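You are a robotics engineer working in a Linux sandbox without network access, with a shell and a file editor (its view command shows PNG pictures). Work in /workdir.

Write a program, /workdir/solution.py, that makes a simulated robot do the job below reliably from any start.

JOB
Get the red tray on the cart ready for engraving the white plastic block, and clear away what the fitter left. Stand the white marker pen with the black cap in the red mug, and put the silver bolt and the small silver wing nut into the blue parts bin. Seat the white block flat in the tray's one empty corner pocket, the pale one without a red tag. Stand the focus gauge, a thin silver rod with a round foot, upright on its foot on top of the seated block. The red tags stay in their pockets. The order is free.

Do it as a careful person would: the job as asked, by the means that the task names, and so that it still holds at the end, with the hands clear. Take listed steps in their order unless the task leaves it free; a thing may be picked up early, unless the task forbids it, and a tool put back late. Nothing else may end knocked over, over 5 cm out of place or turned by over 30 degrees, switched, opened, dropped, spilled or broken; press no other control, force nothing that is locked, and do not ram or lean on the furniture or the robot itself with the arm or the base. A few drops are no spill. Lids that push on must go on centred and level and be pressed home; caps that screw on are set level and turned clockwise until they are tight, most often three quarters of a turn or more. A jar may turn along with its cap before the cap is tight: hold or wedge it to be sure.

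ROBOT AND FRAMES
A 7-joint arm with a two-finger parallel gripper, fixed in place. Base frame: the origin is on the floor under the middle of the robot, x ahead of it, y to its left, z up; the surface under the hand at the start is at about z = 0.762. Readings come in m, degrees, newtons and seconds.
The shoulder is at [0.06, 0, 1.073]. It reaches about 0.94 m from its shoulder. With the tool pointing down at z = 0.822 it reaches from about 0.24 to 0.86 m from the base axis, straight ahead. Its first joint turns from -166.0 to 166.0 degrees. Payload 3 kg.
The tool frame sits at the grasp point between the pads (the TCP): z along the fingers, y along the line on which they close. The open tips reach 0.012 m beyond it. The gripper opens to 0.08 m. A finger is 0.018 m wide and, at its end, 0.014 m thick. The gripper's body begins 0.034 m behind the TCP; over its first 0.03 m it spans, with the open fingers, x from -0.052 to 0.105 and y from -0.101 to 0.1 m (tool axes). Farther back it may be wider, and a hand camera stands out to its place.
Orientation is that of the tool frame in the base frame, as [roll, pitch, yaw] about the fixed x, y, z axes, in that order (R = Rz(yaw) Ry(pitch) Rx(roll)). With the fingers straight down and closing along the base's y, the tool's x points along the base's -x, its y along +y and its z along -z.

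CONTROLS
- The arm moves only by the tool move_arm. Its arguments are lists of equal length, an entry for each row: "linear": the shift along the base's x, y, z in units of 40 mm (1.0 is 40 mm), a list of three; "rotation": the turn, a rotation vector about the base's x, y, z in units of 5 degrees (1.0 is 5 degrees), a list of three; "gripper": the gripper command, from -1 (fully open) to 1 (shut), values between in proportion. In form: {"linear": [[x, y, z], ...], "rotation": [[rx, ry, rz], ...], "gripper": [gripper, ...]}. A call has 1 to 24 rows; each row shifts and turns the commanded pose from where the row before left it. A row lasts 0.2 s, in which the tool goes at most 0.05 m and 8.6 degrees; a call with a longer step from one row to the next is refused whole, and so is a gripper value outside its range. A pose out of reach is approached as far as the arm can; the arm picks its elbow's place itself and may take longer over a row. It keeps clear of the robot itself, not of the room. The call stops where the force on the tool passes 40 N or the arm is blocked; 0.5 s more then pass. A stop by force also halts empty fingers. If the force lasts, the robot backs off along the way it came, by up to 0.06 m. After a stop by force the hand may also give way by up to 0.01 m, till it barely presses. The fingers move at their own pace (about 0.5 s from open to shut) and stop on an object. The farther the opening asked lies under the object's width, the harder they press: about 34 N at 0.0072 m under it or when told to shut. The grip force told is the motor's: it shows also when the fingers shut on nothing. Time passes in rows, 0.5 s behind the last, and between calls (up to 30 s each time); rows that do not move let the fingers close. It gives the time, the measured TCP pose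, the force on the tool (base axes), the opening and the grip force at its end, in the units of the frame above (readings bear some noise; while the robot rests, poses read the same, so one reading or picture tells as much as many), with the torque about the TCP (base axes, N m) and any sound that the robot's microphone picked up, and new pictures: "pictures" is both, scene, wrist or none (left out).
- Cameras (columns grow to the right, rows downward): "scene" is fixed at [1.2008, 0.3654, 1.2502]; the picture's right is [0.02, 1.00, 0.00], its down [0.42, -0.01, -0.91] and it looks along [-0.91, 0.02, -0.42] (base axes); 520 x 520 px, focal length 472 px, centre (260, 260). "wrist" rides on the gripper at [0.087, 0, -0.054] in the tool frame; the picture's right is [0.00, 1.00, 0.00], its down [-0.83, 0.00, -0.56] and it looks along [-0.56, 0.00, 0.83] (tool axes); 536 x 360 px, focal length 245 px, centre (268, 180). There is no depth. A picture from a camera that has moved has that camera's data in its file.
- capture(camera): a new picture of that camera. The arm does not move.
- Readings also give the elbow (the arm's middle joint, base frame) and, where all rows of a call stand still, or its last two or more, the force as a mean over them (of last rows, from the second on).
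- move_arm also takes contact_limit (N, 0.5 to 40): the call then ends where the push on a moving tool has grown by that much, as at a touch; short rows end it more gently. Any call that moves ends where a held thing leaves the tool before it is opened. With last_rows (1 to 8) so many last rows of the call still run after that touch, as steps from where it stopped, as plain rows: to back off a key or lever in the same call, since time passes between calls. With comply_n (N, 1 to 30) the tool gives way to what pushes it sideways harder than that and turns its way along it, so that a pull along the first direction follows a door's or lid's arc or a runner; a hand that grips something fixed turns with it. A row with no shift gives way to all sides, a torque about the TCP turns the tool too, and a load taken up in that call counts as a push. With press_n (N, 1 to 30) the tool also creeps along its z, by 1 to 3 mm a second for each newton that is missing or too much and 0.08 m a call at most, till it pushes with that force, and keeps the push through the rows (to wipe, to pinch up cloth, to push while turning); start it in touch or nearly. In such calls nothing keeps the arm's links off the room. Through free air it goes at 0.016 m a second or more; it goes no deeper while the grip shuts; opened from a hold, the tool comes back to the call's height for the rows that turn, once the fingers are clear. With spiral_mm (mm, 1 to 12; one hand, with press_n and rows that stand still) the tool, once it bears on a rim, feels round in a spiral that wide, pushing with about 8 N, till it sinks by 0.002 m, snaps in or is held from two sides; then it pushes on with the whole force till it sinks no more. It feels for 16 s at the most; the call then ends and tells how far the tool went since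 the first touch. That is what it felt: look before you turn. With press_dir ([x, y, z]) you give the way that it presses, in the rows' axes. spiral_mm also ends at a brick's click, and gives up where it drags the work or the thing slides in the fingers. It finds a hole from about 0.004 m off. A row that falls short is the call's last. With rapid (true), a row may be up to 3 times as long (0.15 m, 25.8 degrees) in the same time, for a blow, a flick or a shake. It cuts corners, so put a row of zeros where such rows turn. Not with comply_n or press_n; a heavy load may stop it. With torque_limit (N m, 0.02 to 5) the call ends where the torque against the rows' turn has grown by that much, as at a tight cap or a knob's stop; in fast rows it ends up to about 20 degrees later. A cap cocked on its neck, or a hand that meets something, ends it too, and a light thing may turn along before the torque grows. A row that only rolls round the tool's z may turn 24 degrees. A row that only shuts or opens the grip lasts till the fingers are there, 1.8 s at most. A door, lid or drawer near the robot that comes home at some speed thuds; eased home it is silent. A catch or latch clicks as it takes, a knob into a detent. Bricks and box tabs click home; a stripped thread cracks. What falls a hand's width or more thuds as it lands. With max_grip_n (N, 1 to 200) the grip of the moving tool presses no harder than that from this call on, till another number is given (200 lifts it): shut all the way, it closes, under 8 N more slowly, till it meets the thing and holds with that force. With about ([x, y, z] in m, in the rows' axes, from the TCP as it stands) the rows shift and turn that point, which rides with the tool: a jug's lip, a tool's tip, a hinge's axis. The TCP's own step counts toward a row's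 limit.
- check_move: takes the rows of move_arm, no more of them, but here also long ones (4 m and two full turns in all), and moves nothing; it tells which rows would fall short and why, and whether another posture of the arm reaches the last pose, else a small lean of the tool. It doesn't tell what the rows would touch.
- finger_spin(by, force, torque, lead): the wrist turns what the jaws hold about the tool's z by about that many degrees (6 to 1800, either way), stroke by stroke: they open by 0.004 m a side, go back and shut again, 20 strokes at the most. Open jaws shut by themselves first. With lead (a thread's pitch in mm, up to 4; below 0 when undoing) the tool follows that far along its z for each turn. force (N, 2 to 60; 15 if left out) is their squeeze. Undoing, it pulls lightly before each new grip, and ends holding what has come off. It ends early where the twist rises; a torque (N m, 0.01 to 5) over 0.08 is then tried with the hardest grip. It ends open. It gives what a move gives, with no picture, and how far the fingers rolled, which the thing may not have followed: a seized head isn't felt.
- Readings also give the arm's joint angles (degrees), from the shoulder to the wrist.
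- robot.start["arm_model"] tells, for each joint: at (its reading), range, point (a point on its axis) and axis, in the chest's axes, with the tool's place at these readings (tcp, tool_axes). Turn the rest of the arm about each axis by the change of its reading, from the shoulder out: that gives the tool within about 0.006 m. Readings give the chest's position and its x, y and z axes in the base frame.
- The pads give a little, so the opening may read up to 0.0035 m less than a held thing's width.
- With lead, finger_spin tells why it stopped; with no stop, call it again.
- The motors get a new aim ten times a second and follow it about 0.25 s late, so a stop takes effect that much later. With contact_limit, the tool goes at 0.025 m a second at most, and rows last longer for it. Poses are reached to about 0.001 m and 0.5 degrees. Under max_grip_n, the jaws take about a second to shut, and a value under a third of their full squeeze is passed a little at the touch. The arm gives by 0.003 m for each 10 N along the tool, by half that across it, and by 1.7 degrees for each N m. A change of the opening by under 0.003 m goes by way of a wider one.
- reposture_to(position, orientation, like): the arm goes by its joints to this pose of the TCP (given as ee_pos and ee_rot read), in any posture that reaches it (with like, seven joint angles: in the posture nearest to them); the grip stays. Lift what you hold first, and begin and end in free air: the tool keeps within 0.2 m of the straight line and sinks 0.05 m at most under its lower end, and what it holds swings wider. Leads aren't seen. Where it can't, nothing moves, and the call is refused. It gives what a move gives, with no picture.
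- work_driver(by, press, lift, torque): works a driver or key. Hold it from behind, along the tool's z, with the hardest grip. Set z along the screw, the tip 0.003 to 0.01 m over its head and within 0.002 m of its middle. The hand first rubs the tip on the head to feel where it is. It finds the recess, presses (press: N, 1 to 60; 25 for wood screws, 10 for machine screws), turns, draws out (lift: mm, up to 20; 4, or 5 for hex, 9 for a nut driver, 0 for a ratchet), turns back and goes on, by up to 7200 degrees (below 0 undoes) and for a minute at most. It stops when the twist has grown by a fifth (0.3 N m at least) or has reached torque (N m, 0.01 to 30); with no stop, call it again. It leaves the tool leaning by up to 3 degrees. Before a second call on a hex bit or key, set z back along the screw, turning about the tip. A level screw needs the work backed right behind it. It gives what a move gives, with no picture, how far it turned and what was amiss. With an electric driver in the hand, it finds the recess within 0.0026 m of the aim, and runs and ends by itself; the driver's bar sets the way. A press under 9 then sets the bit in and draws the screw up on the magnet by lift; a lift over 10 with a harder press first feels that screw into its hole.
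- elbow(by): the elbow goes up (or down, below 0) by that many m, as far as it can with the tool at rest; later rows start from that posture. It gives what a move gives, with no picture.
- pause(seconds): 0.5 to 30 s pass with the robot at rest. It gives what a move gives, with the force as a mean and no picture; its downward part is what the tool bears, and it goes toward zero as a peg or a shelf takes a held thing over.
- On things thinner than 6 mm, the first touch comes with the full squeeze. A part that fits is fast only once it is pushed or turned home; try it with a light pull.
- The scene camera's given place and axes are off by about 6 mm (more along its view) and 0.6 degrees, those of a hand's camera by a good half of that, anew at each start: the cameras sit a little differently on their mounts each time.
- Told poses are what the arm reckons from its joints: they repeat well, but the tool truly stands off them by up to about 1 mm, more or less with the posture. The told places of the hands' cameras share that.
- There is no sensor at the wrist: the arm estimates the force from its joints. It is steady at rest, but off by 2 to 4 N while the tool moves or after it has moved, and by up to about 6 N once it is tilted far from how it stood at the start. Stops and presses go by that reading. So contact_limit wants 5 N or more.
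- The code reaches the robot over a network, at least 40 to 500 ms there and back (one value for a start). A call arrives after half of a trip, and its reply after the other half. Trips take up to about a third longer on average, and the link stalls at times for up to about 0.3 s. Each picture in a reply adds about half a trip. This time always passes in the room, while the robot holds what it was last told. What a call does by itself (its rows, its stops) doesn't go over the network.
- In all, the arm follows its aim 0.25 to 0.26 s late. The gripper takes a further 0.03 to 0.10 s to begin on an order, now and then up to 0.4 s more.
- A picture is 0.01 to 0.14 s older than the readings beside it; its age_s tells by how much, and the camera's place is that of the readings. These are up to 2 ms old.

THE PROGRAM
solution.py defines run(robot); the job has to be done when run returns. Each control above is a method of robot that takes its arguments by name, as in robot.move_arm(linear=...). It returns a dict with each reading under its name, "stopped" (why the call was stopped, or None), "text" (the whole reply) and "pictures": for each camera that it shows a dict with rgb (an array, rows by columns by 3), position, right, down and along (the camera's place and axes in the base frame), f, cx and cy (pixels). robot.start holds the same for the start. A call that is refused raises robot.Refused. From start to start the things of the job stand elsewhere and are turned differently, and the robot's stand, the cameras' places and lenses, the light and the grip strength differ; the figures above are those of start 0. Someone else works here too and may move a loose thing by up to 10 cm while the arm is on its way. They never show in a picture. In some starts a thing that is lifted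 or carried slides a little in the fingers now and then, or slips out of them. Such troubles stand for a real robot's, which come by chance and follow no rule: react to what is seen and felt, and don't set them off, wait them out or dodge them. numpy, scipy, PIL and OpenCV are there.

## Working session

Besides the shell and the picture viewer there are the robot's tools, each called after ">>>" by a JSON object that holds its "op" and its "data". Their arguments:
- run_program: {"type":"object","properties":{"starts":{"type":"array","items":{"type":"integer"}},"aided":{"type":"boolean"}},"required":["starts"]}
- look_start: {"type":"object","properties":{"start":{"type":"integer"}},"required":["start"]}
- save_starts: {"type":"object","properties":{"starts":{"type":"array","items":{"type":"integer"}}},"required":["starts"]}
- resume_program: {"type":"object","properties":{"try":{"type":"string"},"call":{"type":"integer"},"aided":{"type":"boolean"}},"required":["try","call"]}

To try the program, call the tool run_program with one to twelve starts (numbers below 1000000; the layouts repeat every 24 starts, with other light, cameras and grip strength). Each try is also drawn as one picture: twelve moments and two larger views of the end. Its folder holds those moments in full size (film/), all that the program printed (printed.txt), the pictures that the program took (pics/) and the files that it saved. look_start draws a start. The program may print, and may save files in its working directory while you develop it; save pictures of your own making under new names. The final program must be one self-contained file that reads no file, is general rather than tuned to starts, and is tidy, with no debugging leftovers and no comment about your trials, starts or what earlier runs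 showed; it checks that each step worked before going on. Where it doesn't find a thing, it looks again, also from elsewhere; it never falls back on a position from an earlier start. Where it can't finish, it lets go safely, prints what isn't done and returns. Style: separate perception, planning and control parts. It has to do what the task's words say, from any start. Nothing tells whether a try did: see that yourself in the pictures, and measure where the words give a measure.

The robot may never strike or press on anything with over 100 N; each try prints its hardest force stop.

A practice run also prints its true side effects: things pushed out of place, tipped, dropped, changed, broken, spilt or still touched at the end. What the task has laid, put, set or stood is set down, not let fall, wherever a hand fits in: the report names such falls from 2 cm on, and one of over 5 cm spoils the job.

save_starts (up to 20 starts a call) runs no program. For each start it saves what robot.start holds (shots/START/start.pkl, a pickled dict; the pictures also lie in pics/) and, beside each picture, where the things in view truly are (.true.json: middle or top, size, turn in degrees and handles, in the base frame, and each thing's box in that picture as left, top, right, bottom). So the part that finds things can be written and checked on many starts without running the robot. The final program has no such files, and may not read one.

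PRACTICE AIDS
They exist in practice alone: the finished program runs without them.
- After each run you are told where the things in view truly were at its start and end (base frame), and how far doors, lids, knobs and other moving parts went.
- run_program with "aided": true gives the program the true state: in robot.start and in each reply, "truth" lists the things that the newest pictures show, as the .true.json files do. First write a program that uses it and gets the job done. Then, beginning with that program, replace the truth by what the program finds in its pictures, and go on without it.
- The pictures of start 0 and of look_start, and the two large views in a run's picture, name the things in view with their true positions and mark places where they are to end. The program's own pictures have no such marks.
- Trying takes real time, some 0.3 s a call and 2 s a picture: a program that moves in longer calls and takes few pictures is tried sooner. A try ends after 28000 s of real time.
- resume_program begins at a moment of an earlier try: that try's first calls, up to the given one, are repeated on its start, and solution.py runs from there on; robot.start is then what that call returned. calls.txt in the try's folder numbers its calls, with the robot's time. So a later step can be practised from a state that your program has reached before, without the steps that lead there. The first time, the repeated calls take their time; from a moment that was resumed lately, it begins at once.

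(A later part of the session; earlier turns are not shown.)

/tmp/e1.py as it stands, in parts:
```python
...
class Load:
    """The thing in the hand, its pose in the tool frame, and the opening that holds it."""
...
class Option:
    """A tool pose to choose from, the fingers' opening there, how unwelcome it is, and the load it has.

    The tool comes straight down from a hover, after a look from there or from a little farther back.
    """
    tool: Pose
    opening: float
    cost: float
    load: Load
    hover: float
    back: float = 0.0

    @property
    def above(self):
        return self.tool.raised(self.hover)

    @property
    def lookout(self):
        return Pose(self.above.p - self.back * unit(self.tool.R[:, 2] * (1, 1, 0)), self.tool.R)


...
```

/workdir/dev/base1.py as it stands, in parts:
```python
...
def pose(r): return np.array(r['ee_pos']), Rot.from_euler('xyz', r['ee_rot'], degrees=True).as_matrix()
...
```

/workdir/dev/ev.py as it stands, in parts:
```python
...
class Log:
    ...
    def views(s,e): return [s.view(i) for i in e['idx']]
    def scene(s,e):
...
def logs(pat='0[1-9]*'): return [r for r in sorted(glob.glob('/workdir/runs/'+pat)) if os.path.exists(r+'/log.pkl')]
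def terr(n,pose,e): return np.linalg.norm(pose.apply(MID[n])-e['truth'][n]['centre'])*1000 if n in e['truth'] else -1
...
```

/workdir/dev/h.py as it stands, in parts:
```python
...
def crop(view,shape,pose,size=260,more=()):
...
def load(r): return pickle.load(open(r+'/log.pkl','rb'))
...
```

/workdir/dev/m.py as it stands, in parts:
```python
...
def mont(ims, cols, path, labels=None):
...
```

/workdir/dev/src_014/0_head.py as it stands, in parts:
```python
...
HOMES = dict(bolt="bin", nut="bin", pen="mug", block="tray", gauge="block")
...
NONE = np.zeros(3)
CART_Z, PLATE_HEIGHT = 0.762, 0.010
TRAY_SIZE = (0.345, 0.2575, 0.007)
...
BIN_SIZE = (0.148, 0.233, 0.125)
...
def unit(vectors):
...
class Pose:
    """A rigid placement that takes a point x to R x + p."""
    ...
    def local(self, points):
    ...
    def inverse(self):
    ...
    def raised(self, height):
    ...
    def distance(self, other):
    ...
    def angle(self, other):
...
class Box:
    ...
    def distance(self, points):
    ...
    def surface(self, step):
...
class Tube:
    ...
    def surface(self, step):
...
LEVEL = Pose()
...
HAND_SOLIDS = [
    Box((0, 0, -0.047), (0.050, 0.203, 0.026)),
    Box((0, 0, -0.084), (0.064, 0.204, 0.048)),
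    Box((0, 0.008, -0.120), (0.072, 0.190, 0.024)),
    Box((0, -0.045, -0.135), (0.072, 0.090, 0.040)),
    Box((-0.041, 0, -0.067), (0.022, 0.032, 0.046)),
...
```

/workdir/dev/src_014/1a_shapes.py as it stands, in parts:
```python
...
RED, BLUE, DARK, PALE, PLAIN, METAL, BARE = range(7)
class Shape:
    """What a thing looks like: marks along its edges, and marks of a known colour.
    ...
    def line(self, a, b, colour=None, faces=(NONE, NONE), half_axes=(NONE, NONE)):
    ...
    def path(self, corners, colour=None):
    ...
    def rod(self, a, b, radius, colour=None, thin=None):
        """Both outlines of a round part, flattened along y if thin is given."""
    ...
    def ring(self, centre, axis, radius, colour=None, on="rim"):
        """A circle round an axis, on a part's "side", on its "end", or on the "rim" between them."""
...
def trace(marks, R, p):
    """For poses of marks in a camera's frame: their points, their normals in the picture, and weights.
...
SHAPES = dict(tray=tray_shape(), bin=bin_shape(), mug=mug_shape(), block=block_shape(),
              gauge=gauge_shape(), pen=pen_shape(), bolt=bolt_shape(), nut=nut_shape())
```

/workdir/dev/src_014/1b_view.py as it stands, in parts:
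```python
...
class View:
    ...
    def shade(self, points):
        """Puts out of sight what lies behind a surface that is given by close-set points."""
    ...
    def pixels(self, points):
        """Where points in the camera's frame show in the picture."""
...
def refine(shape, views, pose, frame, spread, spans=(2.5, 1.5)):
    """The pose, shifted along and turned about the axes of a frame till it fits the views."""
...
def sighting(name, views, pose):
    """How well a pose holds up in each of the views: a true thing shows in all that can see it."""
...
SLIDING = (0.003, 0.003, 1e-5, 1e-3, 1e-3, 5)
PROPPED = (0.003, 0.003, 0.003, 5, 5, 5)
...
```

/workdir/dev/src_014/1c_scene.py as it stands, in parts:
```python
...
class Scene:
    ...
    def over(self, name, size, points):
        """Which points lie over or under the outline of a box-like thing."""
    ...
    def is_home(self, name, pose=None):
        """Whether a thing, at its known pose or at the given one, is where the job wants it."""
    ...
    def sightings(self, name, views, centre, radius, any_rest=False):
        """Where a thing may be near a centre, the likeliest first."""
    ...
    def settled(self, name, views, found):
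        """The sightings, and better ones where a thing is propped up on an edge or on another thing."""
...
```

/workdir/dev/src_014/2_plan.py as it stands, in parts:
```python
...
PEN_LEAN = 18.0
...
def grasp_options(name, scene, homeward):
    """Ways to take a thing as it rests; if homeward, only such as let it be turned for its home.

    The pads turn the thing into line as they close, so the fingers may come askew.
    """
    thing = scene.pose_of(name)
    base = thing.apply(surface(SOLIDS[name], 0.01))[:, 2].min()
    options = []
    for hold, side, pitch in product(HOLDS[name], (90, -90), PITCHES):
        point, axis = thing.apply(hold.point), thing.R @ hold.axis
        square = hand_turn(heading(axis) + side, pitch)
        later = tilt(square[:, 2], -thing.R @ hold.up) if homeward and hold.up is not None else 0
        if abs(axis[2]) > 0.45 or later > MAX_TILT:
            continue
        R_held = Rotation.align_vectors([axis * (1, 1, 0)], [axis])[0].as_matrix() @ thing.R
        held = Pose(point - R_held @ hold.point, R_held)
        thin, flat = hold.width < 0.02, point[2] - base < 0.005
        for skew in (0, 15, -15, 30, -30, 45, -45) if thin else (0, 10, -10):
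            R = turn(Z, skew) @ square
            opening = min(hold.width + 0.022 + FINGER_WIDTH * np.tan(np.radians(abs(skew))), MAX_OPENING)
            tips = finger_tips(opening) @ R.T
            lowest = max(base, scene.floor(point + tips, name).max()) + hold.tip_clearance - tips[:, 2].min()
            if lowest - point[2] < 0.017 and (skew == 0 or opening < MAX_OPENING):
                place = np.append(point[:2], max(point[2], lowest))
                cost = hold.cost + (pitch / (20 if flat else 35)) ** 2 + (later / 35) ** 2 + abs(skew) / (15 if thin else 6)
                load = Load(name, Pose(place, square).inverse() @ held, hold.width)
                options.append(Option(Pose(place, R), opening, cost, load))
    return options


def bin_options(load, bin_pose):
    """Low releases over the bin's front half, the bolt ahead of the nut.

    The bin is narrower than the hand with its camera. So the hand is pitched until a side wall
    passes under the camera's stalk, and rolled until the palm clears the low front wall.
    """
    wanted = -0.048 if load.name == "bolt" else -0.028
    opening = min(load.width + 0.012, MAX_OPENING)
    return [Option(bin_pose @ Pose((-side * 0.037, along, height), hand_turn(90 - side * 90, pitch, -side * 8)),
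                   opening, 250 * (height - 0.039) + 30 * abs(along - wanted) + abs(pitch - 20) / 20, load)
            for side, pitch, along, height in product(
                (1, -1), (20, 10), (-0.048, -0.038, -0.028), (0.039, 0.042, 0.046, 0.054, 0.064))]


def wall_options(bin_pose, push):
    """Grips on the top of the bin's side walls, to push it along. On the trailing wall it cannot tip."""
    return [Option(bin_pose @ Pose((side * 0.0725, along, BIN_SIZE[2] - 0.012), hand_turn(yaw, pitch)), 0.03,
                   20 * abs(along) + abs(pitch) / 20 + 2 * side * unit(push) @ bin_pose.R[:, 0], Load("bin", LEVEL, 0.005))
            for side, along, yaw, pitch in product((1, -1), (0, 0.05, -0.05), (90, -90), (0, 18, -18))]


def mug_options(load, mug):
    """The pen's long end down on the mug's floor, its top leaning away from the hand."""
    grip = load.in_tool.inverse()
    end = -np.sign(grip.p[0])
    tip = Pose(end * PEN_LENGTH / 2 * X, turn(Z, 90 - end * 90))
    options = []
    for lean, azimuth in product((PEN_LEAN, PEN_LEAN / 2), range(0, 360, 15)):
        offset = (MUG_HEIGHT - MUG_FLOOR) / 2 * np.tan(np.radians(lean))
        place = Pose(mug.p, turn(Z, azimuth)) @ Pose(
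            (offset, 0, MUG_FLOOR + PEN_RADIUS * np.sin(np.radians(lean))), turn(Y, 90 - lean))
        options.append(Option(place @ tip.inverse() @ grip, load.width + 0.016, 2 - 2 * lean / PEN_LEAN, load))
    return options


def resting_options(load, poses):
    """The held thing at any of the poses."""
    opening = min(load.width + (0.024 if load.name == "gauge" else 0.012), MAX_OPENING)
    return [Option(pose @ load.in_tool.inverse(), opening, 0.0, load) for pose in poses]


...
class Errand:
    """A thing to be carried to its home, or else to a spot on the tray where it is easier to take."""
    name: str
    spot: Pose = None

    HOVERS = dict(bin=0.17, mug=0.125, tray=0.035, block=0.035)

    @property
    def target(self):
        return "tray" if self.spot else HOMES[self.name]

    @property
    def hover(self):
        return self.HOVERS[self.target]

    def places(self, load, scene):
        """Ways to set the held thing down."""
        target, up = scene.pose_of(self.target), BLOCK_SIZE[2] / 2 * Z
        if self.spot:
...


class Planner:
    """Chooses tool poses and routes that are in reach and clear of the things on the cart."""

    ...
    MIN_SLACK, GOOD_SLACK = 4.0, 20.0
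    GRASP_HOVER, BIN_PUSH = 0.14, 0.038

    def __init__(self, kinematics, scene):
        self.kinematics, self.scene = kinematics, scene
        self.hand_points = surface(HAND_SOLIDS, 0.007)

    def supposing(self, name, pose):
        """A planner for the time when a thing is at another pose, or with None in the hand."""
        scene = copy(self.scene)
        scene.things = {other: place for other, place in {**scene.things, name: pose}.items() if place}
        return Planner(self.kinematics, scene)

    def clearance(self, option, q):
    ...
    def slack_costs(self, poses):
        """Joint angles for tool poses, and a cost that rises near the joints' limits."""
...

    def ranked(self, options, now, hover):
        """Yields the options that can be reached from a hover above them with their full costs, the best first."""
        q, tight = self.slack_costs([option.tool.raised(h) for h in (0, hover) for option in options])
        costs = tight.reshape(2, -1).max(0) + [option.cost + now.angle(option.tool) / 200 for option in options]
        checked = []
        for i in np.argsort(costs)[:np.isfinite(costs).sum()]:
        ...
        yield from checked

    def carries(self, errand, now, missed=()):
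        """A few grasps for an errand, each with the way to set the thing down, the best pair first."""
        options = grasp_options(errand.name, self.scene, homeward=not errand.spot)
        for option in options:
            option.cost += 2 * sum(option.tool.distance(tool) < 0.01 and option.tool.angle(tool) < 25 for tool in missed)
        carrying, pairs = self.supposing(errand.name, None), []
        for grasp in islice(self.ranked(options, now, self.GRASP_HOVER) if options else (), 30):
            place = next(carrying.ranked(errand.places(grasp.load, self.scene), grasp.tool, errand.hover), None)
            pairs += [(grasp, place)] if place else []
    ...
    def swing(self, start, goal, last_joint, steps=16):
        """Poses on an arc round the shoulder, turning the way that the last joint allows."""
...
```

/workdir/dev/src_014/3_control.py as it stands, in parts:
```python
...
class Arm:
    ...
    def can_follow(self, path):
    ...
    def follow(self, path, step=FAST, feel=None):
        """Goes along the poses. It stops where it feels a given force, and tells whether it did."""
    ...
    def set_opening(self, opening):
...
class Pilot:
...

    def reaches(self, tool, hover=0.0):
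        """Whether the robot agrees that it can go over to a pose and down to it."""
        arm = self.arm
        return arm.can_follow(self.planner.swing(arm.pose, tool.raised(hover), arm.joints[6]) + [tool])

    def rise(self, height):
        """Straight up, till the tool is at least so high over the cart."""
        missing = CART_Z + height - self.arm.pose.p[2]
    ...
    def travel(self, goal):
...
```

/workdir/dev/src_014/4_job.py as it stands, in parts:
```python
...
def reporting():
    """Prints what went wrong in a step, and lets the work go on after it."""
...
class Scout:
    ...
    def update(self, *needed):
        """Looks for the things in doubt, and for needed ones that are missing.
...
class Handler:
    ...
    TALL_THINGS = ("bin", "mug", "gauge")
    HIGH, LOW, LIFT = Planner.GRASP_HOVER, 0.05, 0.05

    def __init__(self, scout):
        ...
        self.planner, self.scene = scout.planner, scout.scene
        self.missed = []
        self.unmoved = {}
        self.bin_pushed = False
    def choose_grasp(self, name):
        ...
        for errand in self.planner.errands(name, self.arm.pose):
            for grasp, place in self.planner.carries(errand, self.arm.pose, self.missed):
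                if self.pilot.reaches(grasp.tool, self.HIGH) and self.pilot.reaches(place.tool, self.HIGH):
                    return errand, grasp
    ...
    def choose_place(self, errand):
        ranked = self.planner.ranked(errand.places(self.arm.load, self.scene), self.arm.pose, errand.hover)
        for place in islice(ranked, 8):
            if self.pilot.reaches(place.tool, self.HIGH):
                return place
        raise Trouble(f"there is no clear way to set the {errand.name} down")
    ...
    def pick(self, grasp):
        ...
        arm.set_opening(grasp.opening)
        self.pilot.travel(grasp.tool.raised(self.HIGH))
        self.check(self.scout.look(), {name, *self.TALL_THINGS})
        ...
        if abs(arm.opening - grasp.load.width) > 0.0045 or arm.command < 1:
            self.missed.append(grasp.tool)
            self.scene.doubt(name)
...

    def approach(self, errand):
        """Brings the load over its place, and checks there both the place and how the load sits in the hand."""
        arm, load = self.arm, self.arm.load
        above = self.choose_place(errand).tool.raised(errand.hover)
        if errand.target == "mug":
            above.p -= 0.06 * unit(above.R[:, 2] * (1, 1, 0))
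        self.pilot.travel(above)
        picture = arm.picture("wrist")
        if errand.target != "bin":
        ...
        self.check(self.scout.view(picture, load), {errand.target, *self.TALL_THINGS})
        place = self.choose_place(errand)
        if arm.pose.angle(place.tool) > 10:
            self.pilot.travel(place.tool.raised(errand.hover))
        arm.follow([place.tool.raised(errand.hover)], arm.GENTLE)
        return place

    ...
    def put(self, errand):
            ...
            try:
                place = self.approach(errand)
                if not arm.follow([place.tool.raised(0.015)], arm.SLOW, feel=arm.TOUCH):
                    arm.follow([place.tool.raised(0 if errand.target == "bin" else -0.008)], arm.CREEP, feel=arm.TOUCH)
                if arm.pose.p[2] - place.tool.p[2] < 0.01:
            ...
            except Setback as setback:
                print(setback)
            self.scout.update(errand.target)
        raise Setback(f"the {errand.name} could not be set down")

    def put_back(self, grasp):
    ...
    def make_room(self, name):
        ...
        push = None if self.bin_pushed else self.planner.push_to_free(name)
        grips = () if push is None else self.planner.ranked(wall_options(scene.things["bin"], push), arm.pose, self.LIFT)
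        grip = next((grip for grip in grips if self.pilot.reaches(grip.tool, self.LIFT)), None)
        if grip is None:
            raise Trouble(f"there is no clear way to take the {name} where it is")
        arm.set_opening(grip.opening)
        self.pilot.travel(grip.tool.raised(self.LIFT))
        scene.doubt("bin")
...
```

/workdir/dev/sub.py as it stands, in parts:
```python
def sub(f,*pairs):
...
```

```bash
cd /workdir/dev; cat >> /tmp/e1.py <<'EOF'
sub(f,
'options.append(Option(Pose(place, R), opening, cost, load))','options.append(Option(Pose(place, R), opening, cost, load, hover=0.14))',
'''                   opening, 250 * (height - 0.039) + 30 * abs(along - wanted) + abs(pitch - 20) / 20, load)''',
'''                   opening, 250 * (height - 0.039) + 30 * abs(along - wanted) + abs(pitch - 20) / 20, load, hover=0.17)''',
'''                   20 * abs(along) + abs(pitch) / 20 + 2 * side * unit(push) @ bin_pose.R[:, 0], Load("bin", LEVEL, 0.005))
''','''                   20 * abs(along) + abs(pitch) / 20 + 2 * side * unit(push) @ bin_pose.R[:, 0],
                   Load("bin", LEVEL, 0.005), hover=0.05)
''',
'''        options.append(Option(place @ tip.inverse() @ grip, load.width + 0.016, 2 - 2 * lean / PEN_LEAN, load))
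''','''        options.append(Option(place @ tip.inverse() @ grip, load.width + 0.016, 2 - 2 * lean / PEN_LEAN, load,
                              hover=0.125, back=0.06))
''',
'opening, 0.0, load) for pose in poses]','opening, 0.0, load, hover=0.035) for pose in poses]',
'''    HOVERS = dict(bin=0.17, mug=0.125, tray=0.035, block=0.035)

''','',
'''    @property
    def hover(self):
        return self.HOVERS[self.target]

''','',
'    GRASP_HOVER, BIN_PUSH = 0.14, 0.038','    BIN_PUSH = 0.038',
'''        self.hand_points = surface(HAND_SOLIDS, 0.007)
''','''        self.hand_points = surface(HAND_SOLIDS, 0.007)
        self.failed = []
''',
'''        scene = copy(self.scene)
        scene.things = {other: place for other, place in {**scene.things, name: pose}.items() if place}
        return Planner(self.kinematics, scene)
''','''        planner = copy(self)
        planner.scene = scene = copy(self.scene)
        scene.things = {other: place for other, place in {**scene.things, name: pose}.items() if place}
        return planner
''',
'''    def ranked(self, options, now, hover):
        """Yields the options that can be reached from a hover above them with their full costs, the best first."""
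        q, tight = self.slack_costs([option.tool.raised(h) for h in (0, hover) for option in options])
        costs = tight.reshape(2, -1).max(0) + [option.cost + now.angle(option.tool) / 200 for option in options]
''','''    def failures(self, tool):
        """How often a pose much like this one has been tried in vain."""
        return sum(tool.distance(other) < 0.03 and tool.angle(other) < 25 for other in self.failed)

    def ranked(self, options, now):
        """Yields the options that are in reach and clear, with their full costs, the best first."""
        q, tight = self.slack_costs([option.tool for option in options] + [option.lookout for option in options])
        costs = tight.reshape(2, -1).max(0) + [
            option.cost + now.angle(option.tool) / 200 + 2 * self.failures(option.tool) for option in options]
''',
'def carries(self, errand, now, missed=()):','def carries(self, errand, now):',
'''        for option in options:
            option.cost += 2 * sum(option.tool.distance(tool) < 0.01 and option.tool.angle(tool) < 25 for tool in missed)
''','',
'self.ranked(options, now, self.GRASP_HOVER)','self.ranked(options, now)',
'grasp.tool, errand.hover), None)','grasp.tool), None)')
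sub('src/3_control.py','''    def reaches(self, tool, hover=0.0):
        """Whether the robot agrees that it can go over to a pose and down to it."""
        arm = self.arm
        return arm.can_follow(self.planner.swing(arm.pose, tool.raised(hover), arm.joints[6]) + [tool])
''','''    def reaches(self, first, *others):
        """Whether the robot agrees that it can go over to a pose, and on to the others."""
        arm = self.arm
        return arm.can_follow(self.planner.swing(arm.pose, first, arm.joints[6]) + list(others))

    def reachable(self, option):
        return self.reaches(option.tool.raised(0.14), option.lookout, option.above, option.tool)
''')
f='src/4_job.py'
sub(f,'    HIGH, LOW, LIFT = Planner.GRASP_HOVER, 0.05, 0.05','    LOW, LIFT = 0.05, 0.05',
'        self.missed = []\n','',
'self.planner.carries(errand, self.arm.pose, self.missed)','self.planner.carries(errand, self.arm.pose)',
'if self.pilot.reaches(grasp.tool, self.HIGH) and self.pilot.reaches(place.tool, self.HIGH):','if self.pilot.reachable(grasp) and self.pilot.reachable(place):',
'''        ranked = self.planner.ranked(errand.places(self.arm.load, self.scene), self.arm.pose, errand.hover)
        for place in islice(ranked, 8):
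            if self.pilot.reaches(place.tool, self.HIGH):
''','''        for place in islice(self.planner.ranked(errand.places(self.arm.load, self.scene), self.arm.pose), 8):
            if self.pilot.reachable(place):
''',
'self.pilot.travel(grasp.tool.raised(self.HIGH))','self.pilot.travel(grasp.lookout)',
'self.missed.append(grasp.tool)','self.planner.failed.append(grasp.tool)',
'''    def approach(self, errand):
''','''    def approach(self, errand, place):
''',
'''        above = self.choose_place(errand).tool.raised(errand.hover)
        if errand.target == "mug":
            above.p -= 0.06 * unit(above.R[:, 2] * (1, 1, 0))
        self.pilot.travel(above)
''','''        self.pilot.travel(place.lookout)
''',
'''            self.pilot.travel(place.tool.raised(errand.hover))
        arm.follow([place.tool.raised(errand.hover)], arm.GENTLE)
''','''            self.pilot.travel(place.above)
        arm.follow([place.above], arm.GENTLE)
''',
'''            try:
                place = self.approach(errand)
''','''            place = self.choose_place(errand)
            try:
                place = self.approach(errand, place)
''',
'''                print(setback)
            self.scout.update(errand.target)
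''','''                print(setback)
            self.planner.failed.append(place.tool)
            self.scout.update(errand.target)
''',
'''        arm = self.arm
        with reporting():
            self.pilot.travel(grasp.tool.raised(self.LIFT))
''','''        arm = self.arm
        self.planner.failed.append(grasp.tool)
        with reporting():
            self.pilot.travel(grasp.tool.raised(self.LIFT))
''',
'''self.planner.ranked(wall_options(scene.things["bin"], push), arm.pose, self.LIFT)
        grip = next((grip for grip in grips if self.pilot.reaches(grip.tool, self.LIFT)), None)''',
'''self.planner.ranked(wall_options(scene.things["bin"], push), arm.pose)
        grip = next((grip for grip in grips if self.pilot.reaches(grip.above, grip.tool)), None)''',
'self.pilot.travel(grip.tool.raised(self.LIFT))','self.pilot.travel(grip.above)',
'''            arm.set_opening(grip.opening)
        arm.follow([arm.pose.raised(self.LIFT)], arm.GENTLE)''','''            arm.set_opening(grip.opening)
        arm.follow([arm.pose.raised(grip.hover)], arm.GENTLE)''')
EOF
PYTHONPATH=. python /tmp/e1.py; sh build.sh; cat plan_test.py; cat cands.py score.py
```

```text
ok 1783
from h import *
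import json
from itertools import islice
def layout(s):
    d=pickle.load(open(f'/workdir/shots/{s}/start.pkl','rb'))
    T=truths(sum((json.load(open(f'/workdir/shots/{s}/pics/000_{c}.true.json'))['things'] for c in('scene','wrist')),[]))
    S=Scene(); S.things['tray']=true_tray(T.pop('pocket')); S.corner=(.124,-.094)
    for n,x in T.items(): S.things[n]=true_pose(n,x)
    return d,S,Planner(Kinematics(d),S)
HOV=dict(bin=0.17, mug=0.125, tray=0.035, block=0.035)
def plan(P,n,now):
    for k,e in enumerate(P.errands(n,now)):
        c=P.carries(e,now)
        if c: return (*c[0],k)
    return None,None,-1
tl=lambda o:np.degrees(np.arcsin(o.tool.R[2,0]))
if __name__=='__main__':
  for s in range(int(sys.argv[1]),24,2):
    d,S,P=layout(s); now=Pose(d['ee_pos'],hand_turn(0)); t0=time.time(); line=f'{s:2d}'
    for n in HOMES:
        g,p,k=plan(P,n,now)
        if g:
            line+=f' | {n} k{k} w{g.load.width*1000:.0f} o{g.opening*1000:.0f} x{g.load.in_tool.inverse().p[0]*1000:.0f} t{tl(g):.0f}>{tl(p):.0f} z{p.tool.p[2]:.3f}'
            S.things[n]=p.tool@g.load.in_tool
            if not S.is_home(n): line+=' NOTHOME'
            if HOMES[n]=='bin': del S.things[n]
        else: line+=f' | {n} NONE'
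    print(line,f'{time.time()-t0:.1f}s')
# collects true and false candidates with the per-mark evidence
from ev import *
from multiprocessing import Pool
def marks(n,V,P):
    sh=SHAPES[n]; out=[]
    for v in V:
        q=v.pose.inverse()@P; R,p=q.R[None].astype('f4'),q.p[None].astype('f4'); E,C=v.blurred(sh.edge_kind,SEARCH_STEPS[n][0]/8,p)
        pt,N,w=trace(sh.edges,R,p); at,ok=v.locate(pt); pt2,_,w2=trace(sh.spots,R,p); at2,ok2=v.locate(pt2)
        out.append((np.linalg.norm(p),np.maximum((E.take(at)*N.conj()**2).real,0)[0],w[0],ok[0],(C.take(at2*7+sh.colours)/255)[0],(w2*ok2)[0]))
    return out
def job(r):
    L=Log(r); out=[]; f=r+'/cands.pkl'
    if os.path.exists(f) and 'redo' not in sys.argv: return
    swept=0
    for i,e in enumerate(L.events):
        if e['kind']!='inspect' or e['name'] not in HOMES or L.pics[e['idx'][0]]['load']: continue
        inside=e['name'] in e['truth'] and np.hypot(*(np.array(e['truth'][e['name']]['centre'])-e['centre'])[:2])<.06
        swept+=not inside
        if not inside and swept>20: continue
        S=L.scene(e); V=L.views(e)
        for n in ([e['name']] if inside else ['gauge','bolt','nut']+['pen','block']*(i%3==0)):
            if n not in e['truth']: continue
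            F=S.sightings(n,V,e['centre'],.13 if inside else .08,True)
            if not F: continue
            F=sorted(S.settled(n,V,F),key=lambda f:-f.score)[:10]
            for k in F: out.append(dict(n=n,id=f'{L.name[1:3]}s{L.name.split("start")[1]}:{i}',inside=inside,pose=(k.pose.p,k.pose.R),score=k.score,factor=k.score/max(sighting(n,V,k.pose).score,1e-6),err=terr(n,k.pose,e),off=np.hypot(*(k.pose.p-e['centre'])[:2]),
                where='bin' if S.over('bin',BIN_SIZE,k.pose.p) else 'home' if S.is_home(n,k.pose) else 'tray' if S.over('tray',TRAY_SIZE,k.pose.p) else 'cart',marks=marks(n,V,k.pose)))
    pickle.dump(out,open(f,'wb'))
if __name__=='__main__':
    with Pool(2) as p: p.map(job,logs(sys.argv[1])[::-1],1)
from ev import *
C=sum((pickle.load(open(f,'rb')) for f in sorted(glob.glob('/workdir/runs/*/cands.pkl'))),[])
def groups(n,mode):
    sh=SHAPES[n]
    if mode=='one': return np.zeros(len(sh.edges),int)
    main={'gauge':2,'nut':2}.get(n,0)
    if mode=='dir3': return abs(sh.edges[:,1]).argmax(1)
    if mode=='dir2': return (abs(sh.edges[:,1,main])>.7).astype(int)
    x=sh.edges[:,0,{'gauge':2}.get(n,0)]
    if mode=='pos3': return np.minimum(((x-x.min())/np.ptp(x)*3).astype(int),2)
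    if mode=='pos3dir2': return np.minimum(((x-x.min())/np.ptp(x)*3).astype(int),2)*2+(abs(sh.edges[:,1,main])>.7)
def score(c,G,equal=0,cw=.15,cp=1.5,pw=0):
    sh=SHAPES[c['n']]; M=[];S=[];D=[]
    for d,e,w,ok,col,w2 in c['marks']:
        near=min(.09/d**2,2); s=w*ok*near; m=np.bincount(G,e*s); t=np.bincount(G,s)
        if G.max()==0: edge=m[0]/(t[0]+.3)
        else:
            base=m.sum()/(t.sum()+.3); r=(m+.5*base)/(t+.5)+.03; wt=(t+1e-6)**(1-equal); edge=np.exp(np.average(np.log(r),weights=wt))-.03
        K=np.unique(sh.colours); cc=[((col*w2*near)[sh.colours==k].sum()+.05)/((w2*near)[sh.colours==k].sum()+.1) for k in K]
        M.append(max(edge,0)*(cw+(1-cw)*np.prod(cc)**(1/min(len(K),cp)))); S.append((w*ok).sum()/w.sum()); D.append(d)
    M,S,D=map(np.array,(M,S,D)); W=(S/D)**2+1e-9
    m=np.exp(np.average(np.log(M+.02),weights=W))-.02 if pw==0 else np.average((M+.02)**pw,weights=W)**(1/pw)-.02
    return c['factor']*m*(.3+.7*S.max())
def report(n,mode,verbose=0,**k):
    G=groups(n,mode); T={};F={}
    for c in C:
        if c['n']!=n: continue
        s=score(c,G,**k)
        if c['err']<8 and c['inside']: T.setdefault(c['where'],{}); T[c['where']][c['id']]=max(s,T[c['where']].get(c['id'],0))
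        elif c['err']>35: w='bin' if c['where']=='bin' else 'out'; F.setdefault(w,{}); F[w][c['id']]=max(s,F[w].get(c['id'],0))
    ref=np.median([s for w in T.values() for s in w.values()]) if not verbose else 1
    fmt=lambda d,sg,k:' '.join(f'{d[i]/ref:.2f}'+(f'@{i}' if verbose else '') for i in sorted(d,key=lambda i:sg*d[i])[:k])
    print(f'{n} {mode} {k} ref {ref:.2f} |',' | '.join(f'{w}({len(d)}) {fmt(d,1,3)}' for w,d in T.items()),'|| FALSE',' | '.join(f'{w}({len(d)}) {fmt(d,-1,5)}' for w,d in F.items()))
if __name__=='__main__':
    for n in('gauge','bolt','nut','pen','block'): report(n,'one',1)
    for n in('gauge','bolt','nut'):
        for mode,k in(('one',{}),('dir3',{}),('dir2',dict(equal=1)),('pos3',dict(equal=1)),('pos3dir2',{}),('pos3dir2',dict(equal=1)),('one',dict(cw=0,cp=1)),('one',dict(pw=-2))): report(n,mode,**k)
```

```bash
cd /workdir/dev; cat ev.py; cat m.py; cat t_bin.py
```

```text
from h import *
class Log:
    def __init__(s,r):
        s.r=r if '/' in r else '/workdir/runs/'+r; d=pickle.load(open(s.r+'/log.pkl','rb')); s.pics,s.events=d['pics'],d['events']; s.mount=Pose(*d['mount']); s.name=s.r.split('/')[-1]
    def view(s,i):
        e=s.pics[i]; tool=Pose(*e['tool']); c=[tool.apply(b.surface(1)) for b in finger_solids(e['opening'])+knuckles(e['opening'])]
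        if e['load']: c+=[(tool@Pose(*e['load'][1])).apply(b.surface(.01)) for b in SOLIDS[e['load'][0]]]
        v=View(e['picture'],s.mount,c); v.tool=tool; v.rgb=e['picture']['rgb']; return v
    def views(s,e): return [s.view(i) for i in e['idx']]
    def scene(s,e):
        S=Scene(); S.things={n:Pose(*p) for n,p in e['things'].items()}; S.corner=e['corner']; return S
def logs(pat='0[1-9]*'): return [r for r in sorted(glob.glob('/workdir/runs/'+pat)) if os.path.exists(r+'/log.pkl')]
def terr(n,pose,e): return np.linalg.norm(pose.apply(MID[n])-e['truth'][n]['centre'])*1000 if n in e['truth'] else -1
if __name__=='__main__':
    L=Log(sys.argv[1])
    if len(sys.argv)==2: print(' '.join(f"{i}:{e['kind'][:4]}-{e['name']}" for i,e in enumerate(L.events) if e['kind']!='confirm' or e['result'])); sys.exit()
    ims=[];lab=[]
    for a in sys.argv[2].split(','):
        e=L.events[int(a)]; n=e['name']
        for v in L.views(e):
            P=v.tool@Pose(*e['result']) if e['kind']=='hand' else Pose(*e['result'][0]) if e['kind']=='inspect' else Pose(*e['things'][n])
            if len(sys.argv)>3: ims.append(draw(v.rgb.copy(),v,SHAPES[n],P))
            else: ims.append(crop(v,SHAPES[n],P,300))
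            lab.append(f"{a} {e['kind']} {n}")
    mont(ims,3 if len(sys.argv)>3 else 6,'/workdir/dev/a.png',lab)
import sys, numpy as np, cv2
def mont(ims, cols, path, labels=None):
    h=max(i.shape[0] for i in ims); w=max(i.shape[1] for i in ims)
    rows=(len(ims)+cols-1)//cols
    out=np.zeros((rows*h,cols*w,3),np.uint8)
    for k,i in enumerate(ims):
        if i.ndim==2: i=np.dstack([i]*3)
        i=np.ascontiguousarray(i.astype(np.uint8))
        if labels: cv2.putText(i,str(labels[k]),(3,14),0,0.5,(255,255,0),1)
        out[k//cols*h:k//cols*h+i.shape[0],k%cols*w:k%cols*w+i.shape[1]]=i
    cv2.imwrite(path,out[...,::-1])
if __name__=='__main__':
    fs=sys.argv[3:]
    mont([cv2.imread(f)[...,::-1] for f in fs],int(sys.argv[2]),sys.argv[1],[f.split('/')[-1] for f in fs])
from ev import *
from multiprocessing import Pool
import h
for a in sys.argv[2:]: exec(a,vars(h))
def job(r):
    L=Log(r); done=set(); out=[]
    for i,e in enumerate(L.events):
        n=e['name']
        if e['kind']!='inspect' or n in done: continue
        S=L.scene(e)
        if not(n in('bolt','nut') and S.is_home(n)): continue
        done.add(n); V=L.views(e)
        F=S.settled(n,V,S.sightings(n,V,e['centre'],.06,True)); f=max([f for f in F if terr(n,f.pose,e)<12],key=lambda f:f.score,default=None)
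        out.append((n,f.score if f else 0))
        if n=='bolt':
            if f: S.things['bolt']=f.pose
            F=S.settled('nut',V,S.sightings('nut',V,S.things['bin'].apply((0,-.04,0)),.06,True)); out.append(('nonut',max([f.score for f in F if S.things['bin'].local(f.pose.p)[1]<0.0 and S.is_home('nut',f.pose)]+[0])))
    return out
if __name__=='__main__':
    with Pool(2) as p: R=sum(p.map(job,logs(sys.argv[1]),1),[])
    for n in('bolt','nut','nonut'): print(n,' '.join('%.2f'%s for m,s in R if m==n))
```

```bash
cd /workdir/dev; export OMP_NUM_THREADS=1 OPENBLAS_NUM_THREADS=1; cat > /tmp/n1.py <<'EOF'
from ev import *
items=[]
for r in logs('01[0124]*'):
    L=Log(r)
    for i,e in enumerate(L.events):
        if e['name']=='nut' and e['kind']=='confirm' and not e['result']:
            P=Pose(*e['things']['nut']); pic=L.pics[e['idx'][0]]['picture']; d=np.linalg.norm(pic['position']-P.p)
            if d<.16:
                v=L.views(e)[0]; P=refine(SHAPES['nut'],[v],P,Pose(P.p),SLIDING)
                im=crop(v,SHAPES['nut'],P,200)
                q=v.pose.inverse()@P; PP,N,F=(a[0] for a in trace(SHAPES['nut'].edges,q.R[None],q.p[None])); u=v.pixels(PP)
                c=complex((u.real.min()+u.real.max())/2,(u.imag.min()+u.imag.max())/2); h=min(max(np.ptp(u.real),np.ptp(u.imag))*.65+6,260); k=200/(2*h)
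                raw=cv2.warpAffine(v.rgb,np.array([[k,0,100-k*c.real],[0,k,100-k*c.imag]]),(200,200),flags=cv2.INTER_CUBIC)
                items.append((np.degrees(np.arccos(P.R[2,2])),L.name[1:3]+'s'+L.name.split('start')[1]+':%d'%i,np.vstack([raw,im])))
    del L
items.sort(key=lambda t:-t[0]); print(len(items),[round(t[0]) for t in items])
items=items[:12]+items[12::3][:12]
mont([t[2] for t in items],8,'a.png',[f'{t[1]} t{t[0]:.0f}' for t in items])
EOF
PYTHONPATH=. python /tmp/n1.py
```

```text
Traceback (most recent call last):
  File "/tmp/n1.py", line 1, in <module>
    from ev import *
  File "/workdir/dev/ev.py", line 1, in <module>
    from h import *
  File "/workdir/dev/h.py", line 3, in <module>
    from m import mont
  File "/workdir/dev/m.py", line 1, in <module>
    import sys, numpy as np, cv2
ModuleNotFoundError: No module named 'cv2'
```

View /workdir/dev/a.png

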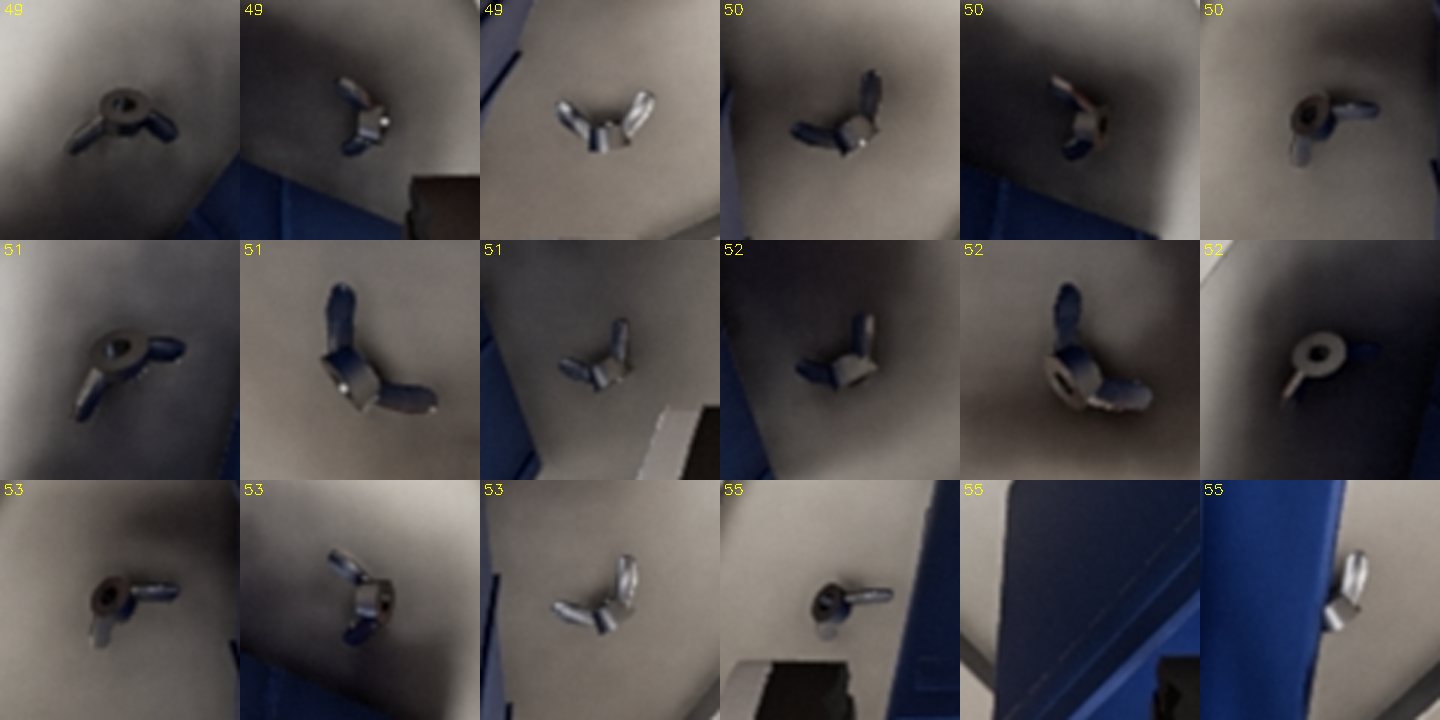

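```bash
cd /workdir/dev; export OMP_NUM_THREADS=1 OPENBLAS_NUM_THREADS=1; cp /tmp/n1.py t.py; python t.py
```

```text
20 [115, 110, 110, 110, 0, 0, 0, 0, 0, 0, 0, 0, 0, 0, 0, 0, 0, 0, 0, 0]
```

View /workdir/dev/a.png

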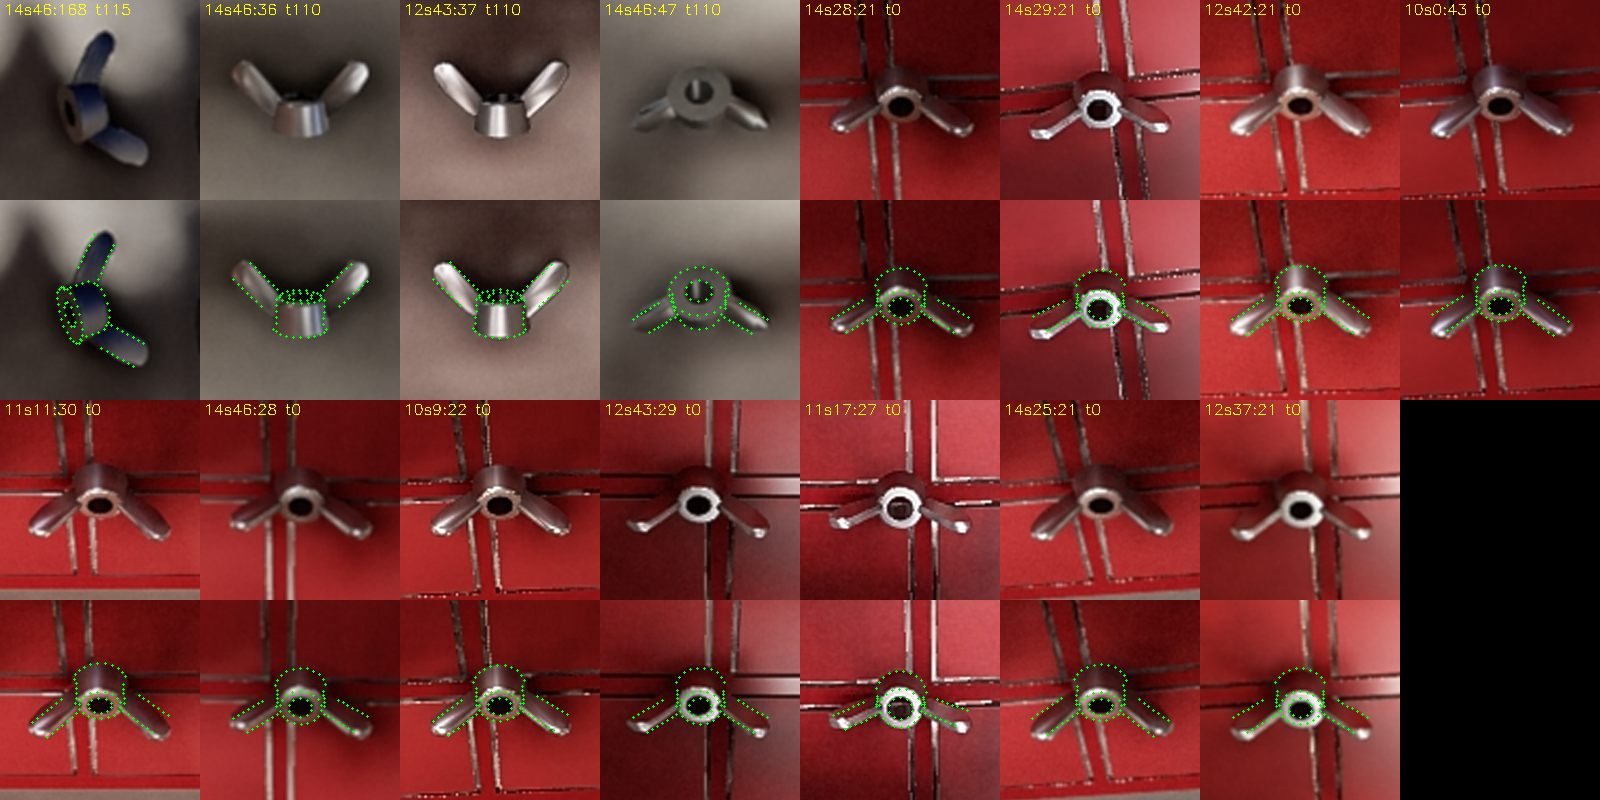

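```bash
cd /workdir/dev; export OMP_NUM_THREADS=1 OPENBLAS_NUM_THREADS=1; cat > bench.py <<'EOF'
# true and false scores of the small things on logged close views. usage: bench.py TAG names [code]
from ev import *
import h
from multiprocessing import Pool
for a in sys.argv[3:]: exec(a,vars(h))
NS=sys.argv[2].split(',')
def job(r):
    L=Log(r); out=[]; falses=0; seen={}
    for i,e in enumerate(L.events):
        if e['kind']!='inspect' or not e['idx'] or L.pics[e['idx'][0]]['load']: continue
        V=None
        for n in NS:
            if n not in e['truth']: continue
            c=np.array(e['truth'][n]['centre']); d=np.hypot(*(c-e['centre'])[:2]); S=L.scene(e); id=f'{L.name[1:3]}s{L.name.split("start")[1]}:{i}'
            where=lambda P:'bin' if S.over('bin',BIN_SIZE,P.p) else 'home' if S.is_home(n,P) else 'tray' if S.over('tray',TRAY_SIZE,P.p) else 'cart'
            if e['name']==n and d<.07:
                key=(n,*np.round(c,2)); seen[key]=seen.get(key,0)+1
                if seen[key]>6: continue
                V=V or L.views(e); F=S.sightings(n,V,c,.012,True); F=S.settled(n,V,F)
                f=max([f for f in F if terr(n,f.pose,e)<8],key=lambda f:f.score,default=None)
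                out.append((n,True,where(Pose(c)),id,f.score if f else 0,f and (f.pose.p,f.pose.R),r,i))
            elif 'nofalse' not in sys.argv[1] and 'bin' in S.things and e['name'] in HOMES and i%3==0 and falses<6*len(NS):
                falses+=1; V=V or L.views(e); F=[f for f in S.sightings(n,V,e['centre'],.09,True) if terr(n,f.pose,e)>35]; F=S.settled(n,V,F)
                f=max(F,key=lambda f:f.score,default=None)
                if f: out.append((n,False,where(f.pose),id,f.score,(f.pose.p,f.pose.R),r,i))
    return out
if __name__=='__main__':
    t0=time.time()
    with Pool(2) as p: R=sum(p.map(job,sorted(logs(),key=lambda r:-os.path.getsize(r+'/log.pkl')),1),[])
    pickle.dump(R,open(f'/tmp/bench_{sys.argv[1]}.pkl','wb'))
    for n in NS:
        for t in(True,False):
            for w in('tray','cart','bin','home'):
                Q=sorted([x for x in R if x[:3]==(n,t,w)],key=lambda x:x[4]*(1 if t else -1))
                if Q: print(n,'TRUE ' if t else 'false',w,len(Q),f'med {np.median([x[4] for x in Q]):.2f} |',' '.join(f'{x[4]:.2f}@{x[3]}' for x in Q[:7]))
    print(f'{time.time()-t0:.0f}s')
EOF
python bench.py base nut
```

```text
nut TRUE  tray 18 med 0.38 | 0.32@14s27:7 0.34@12s42:7 0.35@14s29:7 0.36@13s42:7 0.36@14s26:7 0.37@12s37:7 0.37@11s21:7
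nut TRUE  cart 14 med 0.31 | 0.22@14s46:138 0.23@14s46:56 0.24@12s46:30 0.25@14s46:50 0.25@14s46:53 0.30@14s46:163 0.31@12s46:23
nut TRUE  bin 17 med 0.28 | 0.19@14s29:25 0.21@11s11:36 0.21@14s27:25 0.21@14s28:25 0.23@12s37:25 0.24@11s11:38 0.24@11s11:34
nut false tray 28 med 0.17 | 0.20@12s46:6 0.20@12s43:6 0.20@14s26:6 0.20@10s9:6 0.19@13s46:6 0.19@14s28:6 0.19@11s20:6
nut false cart 50 med 0.15 | 0.29@11s11:9 0.22@12s42:27 0.21@14s26:45 0.20@11s11:24 0.19@12s37:27 0.18@12s46:63 0.17@10s0:24
nut false bin 3 med 0.15 | 0.18@12s43:24 0.15@14s46:54 0.15@11s17:21
110s
```

```bash
cd /workdir/dev; export OMP_NUM_THREADS=1 OPENBLAS_NUM_THREADS=1; cat > fitshape.py <<'EOF'
from ev import *
import h
def cropview(v,P,hw=60):
    u=v.pixels(v.pose.local(P.p)); x0,y0=max(int(u.real)-hw,0),max(int(u.imag)-hw,0); sl=(slice(y0,y0+2*hw),slice(x0,x0+2*hw))
    if min(v.depth[sl].shape)<20: return None
    v.edges={k:e[sl].copy() for k,e in v.edges.items()}; v.colours=v.colours[sl].copy(); v.depth=v.depth[sl].copy(); v.rgb=v.rgb[sl].copy()
    v.depth[[0,-1]]=-9; v.depth[:,[0,-1]]=-9; v.centre-=x0+1j*y0; v.maps={}; v.faces=lambda p,m:np.ones(len(p),bool); return v
def cases(n,tag='base',hw=60):
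    R=[x for x in pickle.load(open(f'/tmp/bench_{tag}.pkl','rb')) if x[0]==n and x[1] and x[5]]; out=[]
    for r in sorted({x[6] for x in R}):
        L=Log(r)
        for x in R:
            if x[6]==r:
                e=L.events[x[7]]; P=Pose(*x[5]); V=L.views(e); L.scene(e).shade(V,n); V=[v for v in(cropview(v,P,hw) for v in V) if v]
                out.append([x[3],x[2],V,P])
    return out
def refit(n,C,spread=PROPPED):
    for c in C: c[3]=refine(SHAPES[n],c[2],c[3],Pose(c[3].p),spread if c[3].R[2,2]<.99 else SLIDING)
def scores(n,C): return np.array([sighting(n,c[2],c[3]).score for c in C])
def optimise(n,C,make,par,steps,rounds=4):
    def val(p): SHAPES[n]=make(**p); return np.log(scores(n,C)+.02).mean()
    for k in range(rounds):
        best=val(par)
        for key,st in steps.items():
            for sg in(1,-1):
                moved=False
                while True:
                    p=dict(par); p[key]=round(p[key]+sg*st,5); v=val(p)
                    if v>best+.001: best,par,moved=v,p,True
                    else: break
                if moved: break
        val(par); refit(n,C); print(k,f'{np.exp(best)-.02:.3f} {np.exp(val(par))-.02:.3f}',par,flush=True)
    return par
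EOF
cat > t.py <<'EOF'
from fitshape import *
C=cases('nut'); print(len(C)); refit('nut',C); print(np.exp(np.log(scores('nut',C)+.02).mean())-.02)
def make(h,r0,rm,r1,rh,x0,z0,x1,z1,w,th,ext,cone):
    top = h * Z
    shape = Shape(0.002, "metal").rod(NONE, top, rm).ring(NONE, -Z, r0).ring(top, Z, r1)
    shape.ring(NONE, -Z, rh, on="end").ring(top, Z, rh, on="end").ring(0.8 * top, Z, 0.0046, METAL)
    for side in (-1, 1):
        root, tip = np.array([(side * x0, 0, z0), (side * x1, 0, z1)]); d=unit(tip-root); c=np.cross(d,Y)
        shape.rod(root, tip, w, thin=th).line(root, tip, METAL).line(tip, root, METAL)
        shape.line(tip+ext*d-.0019*c,tip+ext*d+.0019*c)
        shape.rod(1.4 * root, tip, 0.0075, BARE, thin=0.006).line(tip+.0065*d, tip+.016*d, BARE)
    return shape
par=dict(h=.009,r0=.0075,rm=.0067,r1=.0058,rh=.0033,x0=.008,z0=.008,x1=.0168,z1=.0168,w=.0033,th=.0018,ext=.001,cone=0)
par=optimise('nut',C,make,par,{k:.0003 for k in par if k!='cone'},5)
for c,s in zip(C,scores('nut',C)): print(c[0],c[1],f'{s:.2f} tilt {np.degrees(np.arccos(c[3].R[2,2])):.0f} z {(c[3].p[2]-CART_Z)*1000:.1f} xz {np.degrees(np.arcsin(c[3].R[2,0])):.0f}',end=' | ') if c[1]!='tray' else 0
EOF
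time python t.py
```

```text
49
0.35224680836495775
0 0.354 0.354 {'h': 0.0087, 'r0': 0.0072, 'rm': 0.0067, 'r1': 0.0064, 'rh': 0.003, 'x0': 0.008, 'z0': 0.008, 'x1': 0.0168, 'z1': 0.0168, 'w': 0.0033, 'th': 0.0021, 'ext': 0.0016, 'cone': 0}
1 0.354 0.353 {'h': 0.0087, 'r0': 0.0072, 'rm': 0.0067, 'r1': 0.0064, 'rh': 0.003, 'x0': 0.008, 'z0': 0.008, 'x1': 0.0168, 'z1': 0.0168, 'w': 0.0033, 'th': 0.0021, 'ext': 0.0016, 'cone': 0}
2 0.353 0.354 {'h': 0.0087, 'r0': 0.0072, 'rm': 0.0067, 'r1': 0.0064, 'rh': 0.003, 'x0': 0.008, 'z0': 0.008, 'x1': 0.0168, 'z1': 0.0168, 'w': 0.0033, 'th': 0.0021, 'ext': 0.0016, 'cone': 0}
3 0.354 0.355 {'h': 0.0087, 'r0': 0.0072, 'rm': 0.0067, 'r1': 0.0064, 'rh': 0.003, 'x0': 0.008, 'z0': 0.0086, 'x1': 0.0168, 'z1': 0.0168, 'w': 0.0033, 'th': 0.0021, 'ext': 0.0016, 'cone': 0}
4 0.355 0.352 {'h': 0.0087, 'r0': 0.0069, 'rm': 0.0067, 'r1': 0.0064, 'rh': 0.003, 'x0': 0.008, 'z0': 0.0086, 'x1': 0.0168, 'z1': 0.0168, 'w': 0.0033, 'th': 0.0021, 'ext': 0.0016, 'cone': 0}
10s0:47 bin 0.45 tilt 0 z 4.0 xz 0 | 10s9:26 bin 0.31 tilt 116 z 15.2 xz -2 | 11s11:34 bin 0.26 tilt 48 z 7.9 xz -43 | 11s11:36 bin 0.31 tilt 52 z 8.9 xz -44 | 11s11:38 bin 0.26 tilt 39 z 7.5 xz -39 | 11s17:31 bin 0.46 tilt 0 z 4.0 xz -0 | 11s20:25 bin 0.36 tilt 111 z 13.9 xz -1 | 11s21:29 bin 0.33 tilt 106 z 13.6 xz 2 | 12s37:25 bin 0.22 tilt 122 z 15.9 xz -2 | 12s42:25 bin 0.28 tilt 112 z 13.0 xz 1 | 12s43:32 cart 0.47 tilt 111 z 10.3 xz -2 | 12s43:41 bin 0.29 tilt 116 z 14.5 xz 1 | 12s46:23 cart 0.32 tilt 112 z 10.0 xz 3 | 12s46:24 cart 0.37 tilt 110 z 9.5 xz 2 | 12s46:30 cart 0.31 tilt 92 z 7.3 xz 7 | 12s46:36 cart 0.42 tilt 107 z 9.1 xz -3 | 12s46:37 cart 0.35 tilt 113 z 10.3 xz 1 | 14s25:25 bin 0.37 tilt 110 z 14.1 xz -0 | 14s26:25 bin 0.41 tilt 116 z 14.9 xz 0 | 14s27:25 bin 0.23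 tilt 128 z 14.5 xz -8 | 14s28:25 bin 0.22 tilt 18 z 9.7 xz 3 | 14s29:25 bin 0.20 tilt 51 z 6.3 xz -50 | 14s46:30 cart 0.42 tilt 108 z 8.7 xz 0 | 14s46:31 cart 0.41 tilt 109 z 9.1 xz 4 | 14s46:38 cart 0.42 tilt 109 z 9.5 xz 2 | 14s46:50 cart 0.28 tilt 117 z 11.4 xz 3 | 14s46:53 cart 0.28 tilt 114 z 10.8 xz -7 | 14s46:56 cart 0.25 tilt 114 z 10.8 xz -2 | 14s46:138 cart 0.24 tilt 111 z 10.6 xz -6 | 14s46:163 cart 0.34 tilt 116 z 11.4 xz 0 | 14s46:176 bin 0.34 tilt 111 z 13.9 xz 1 | 
real	0m22.055s
user	0m20.927s
sys	0m0.984s
```

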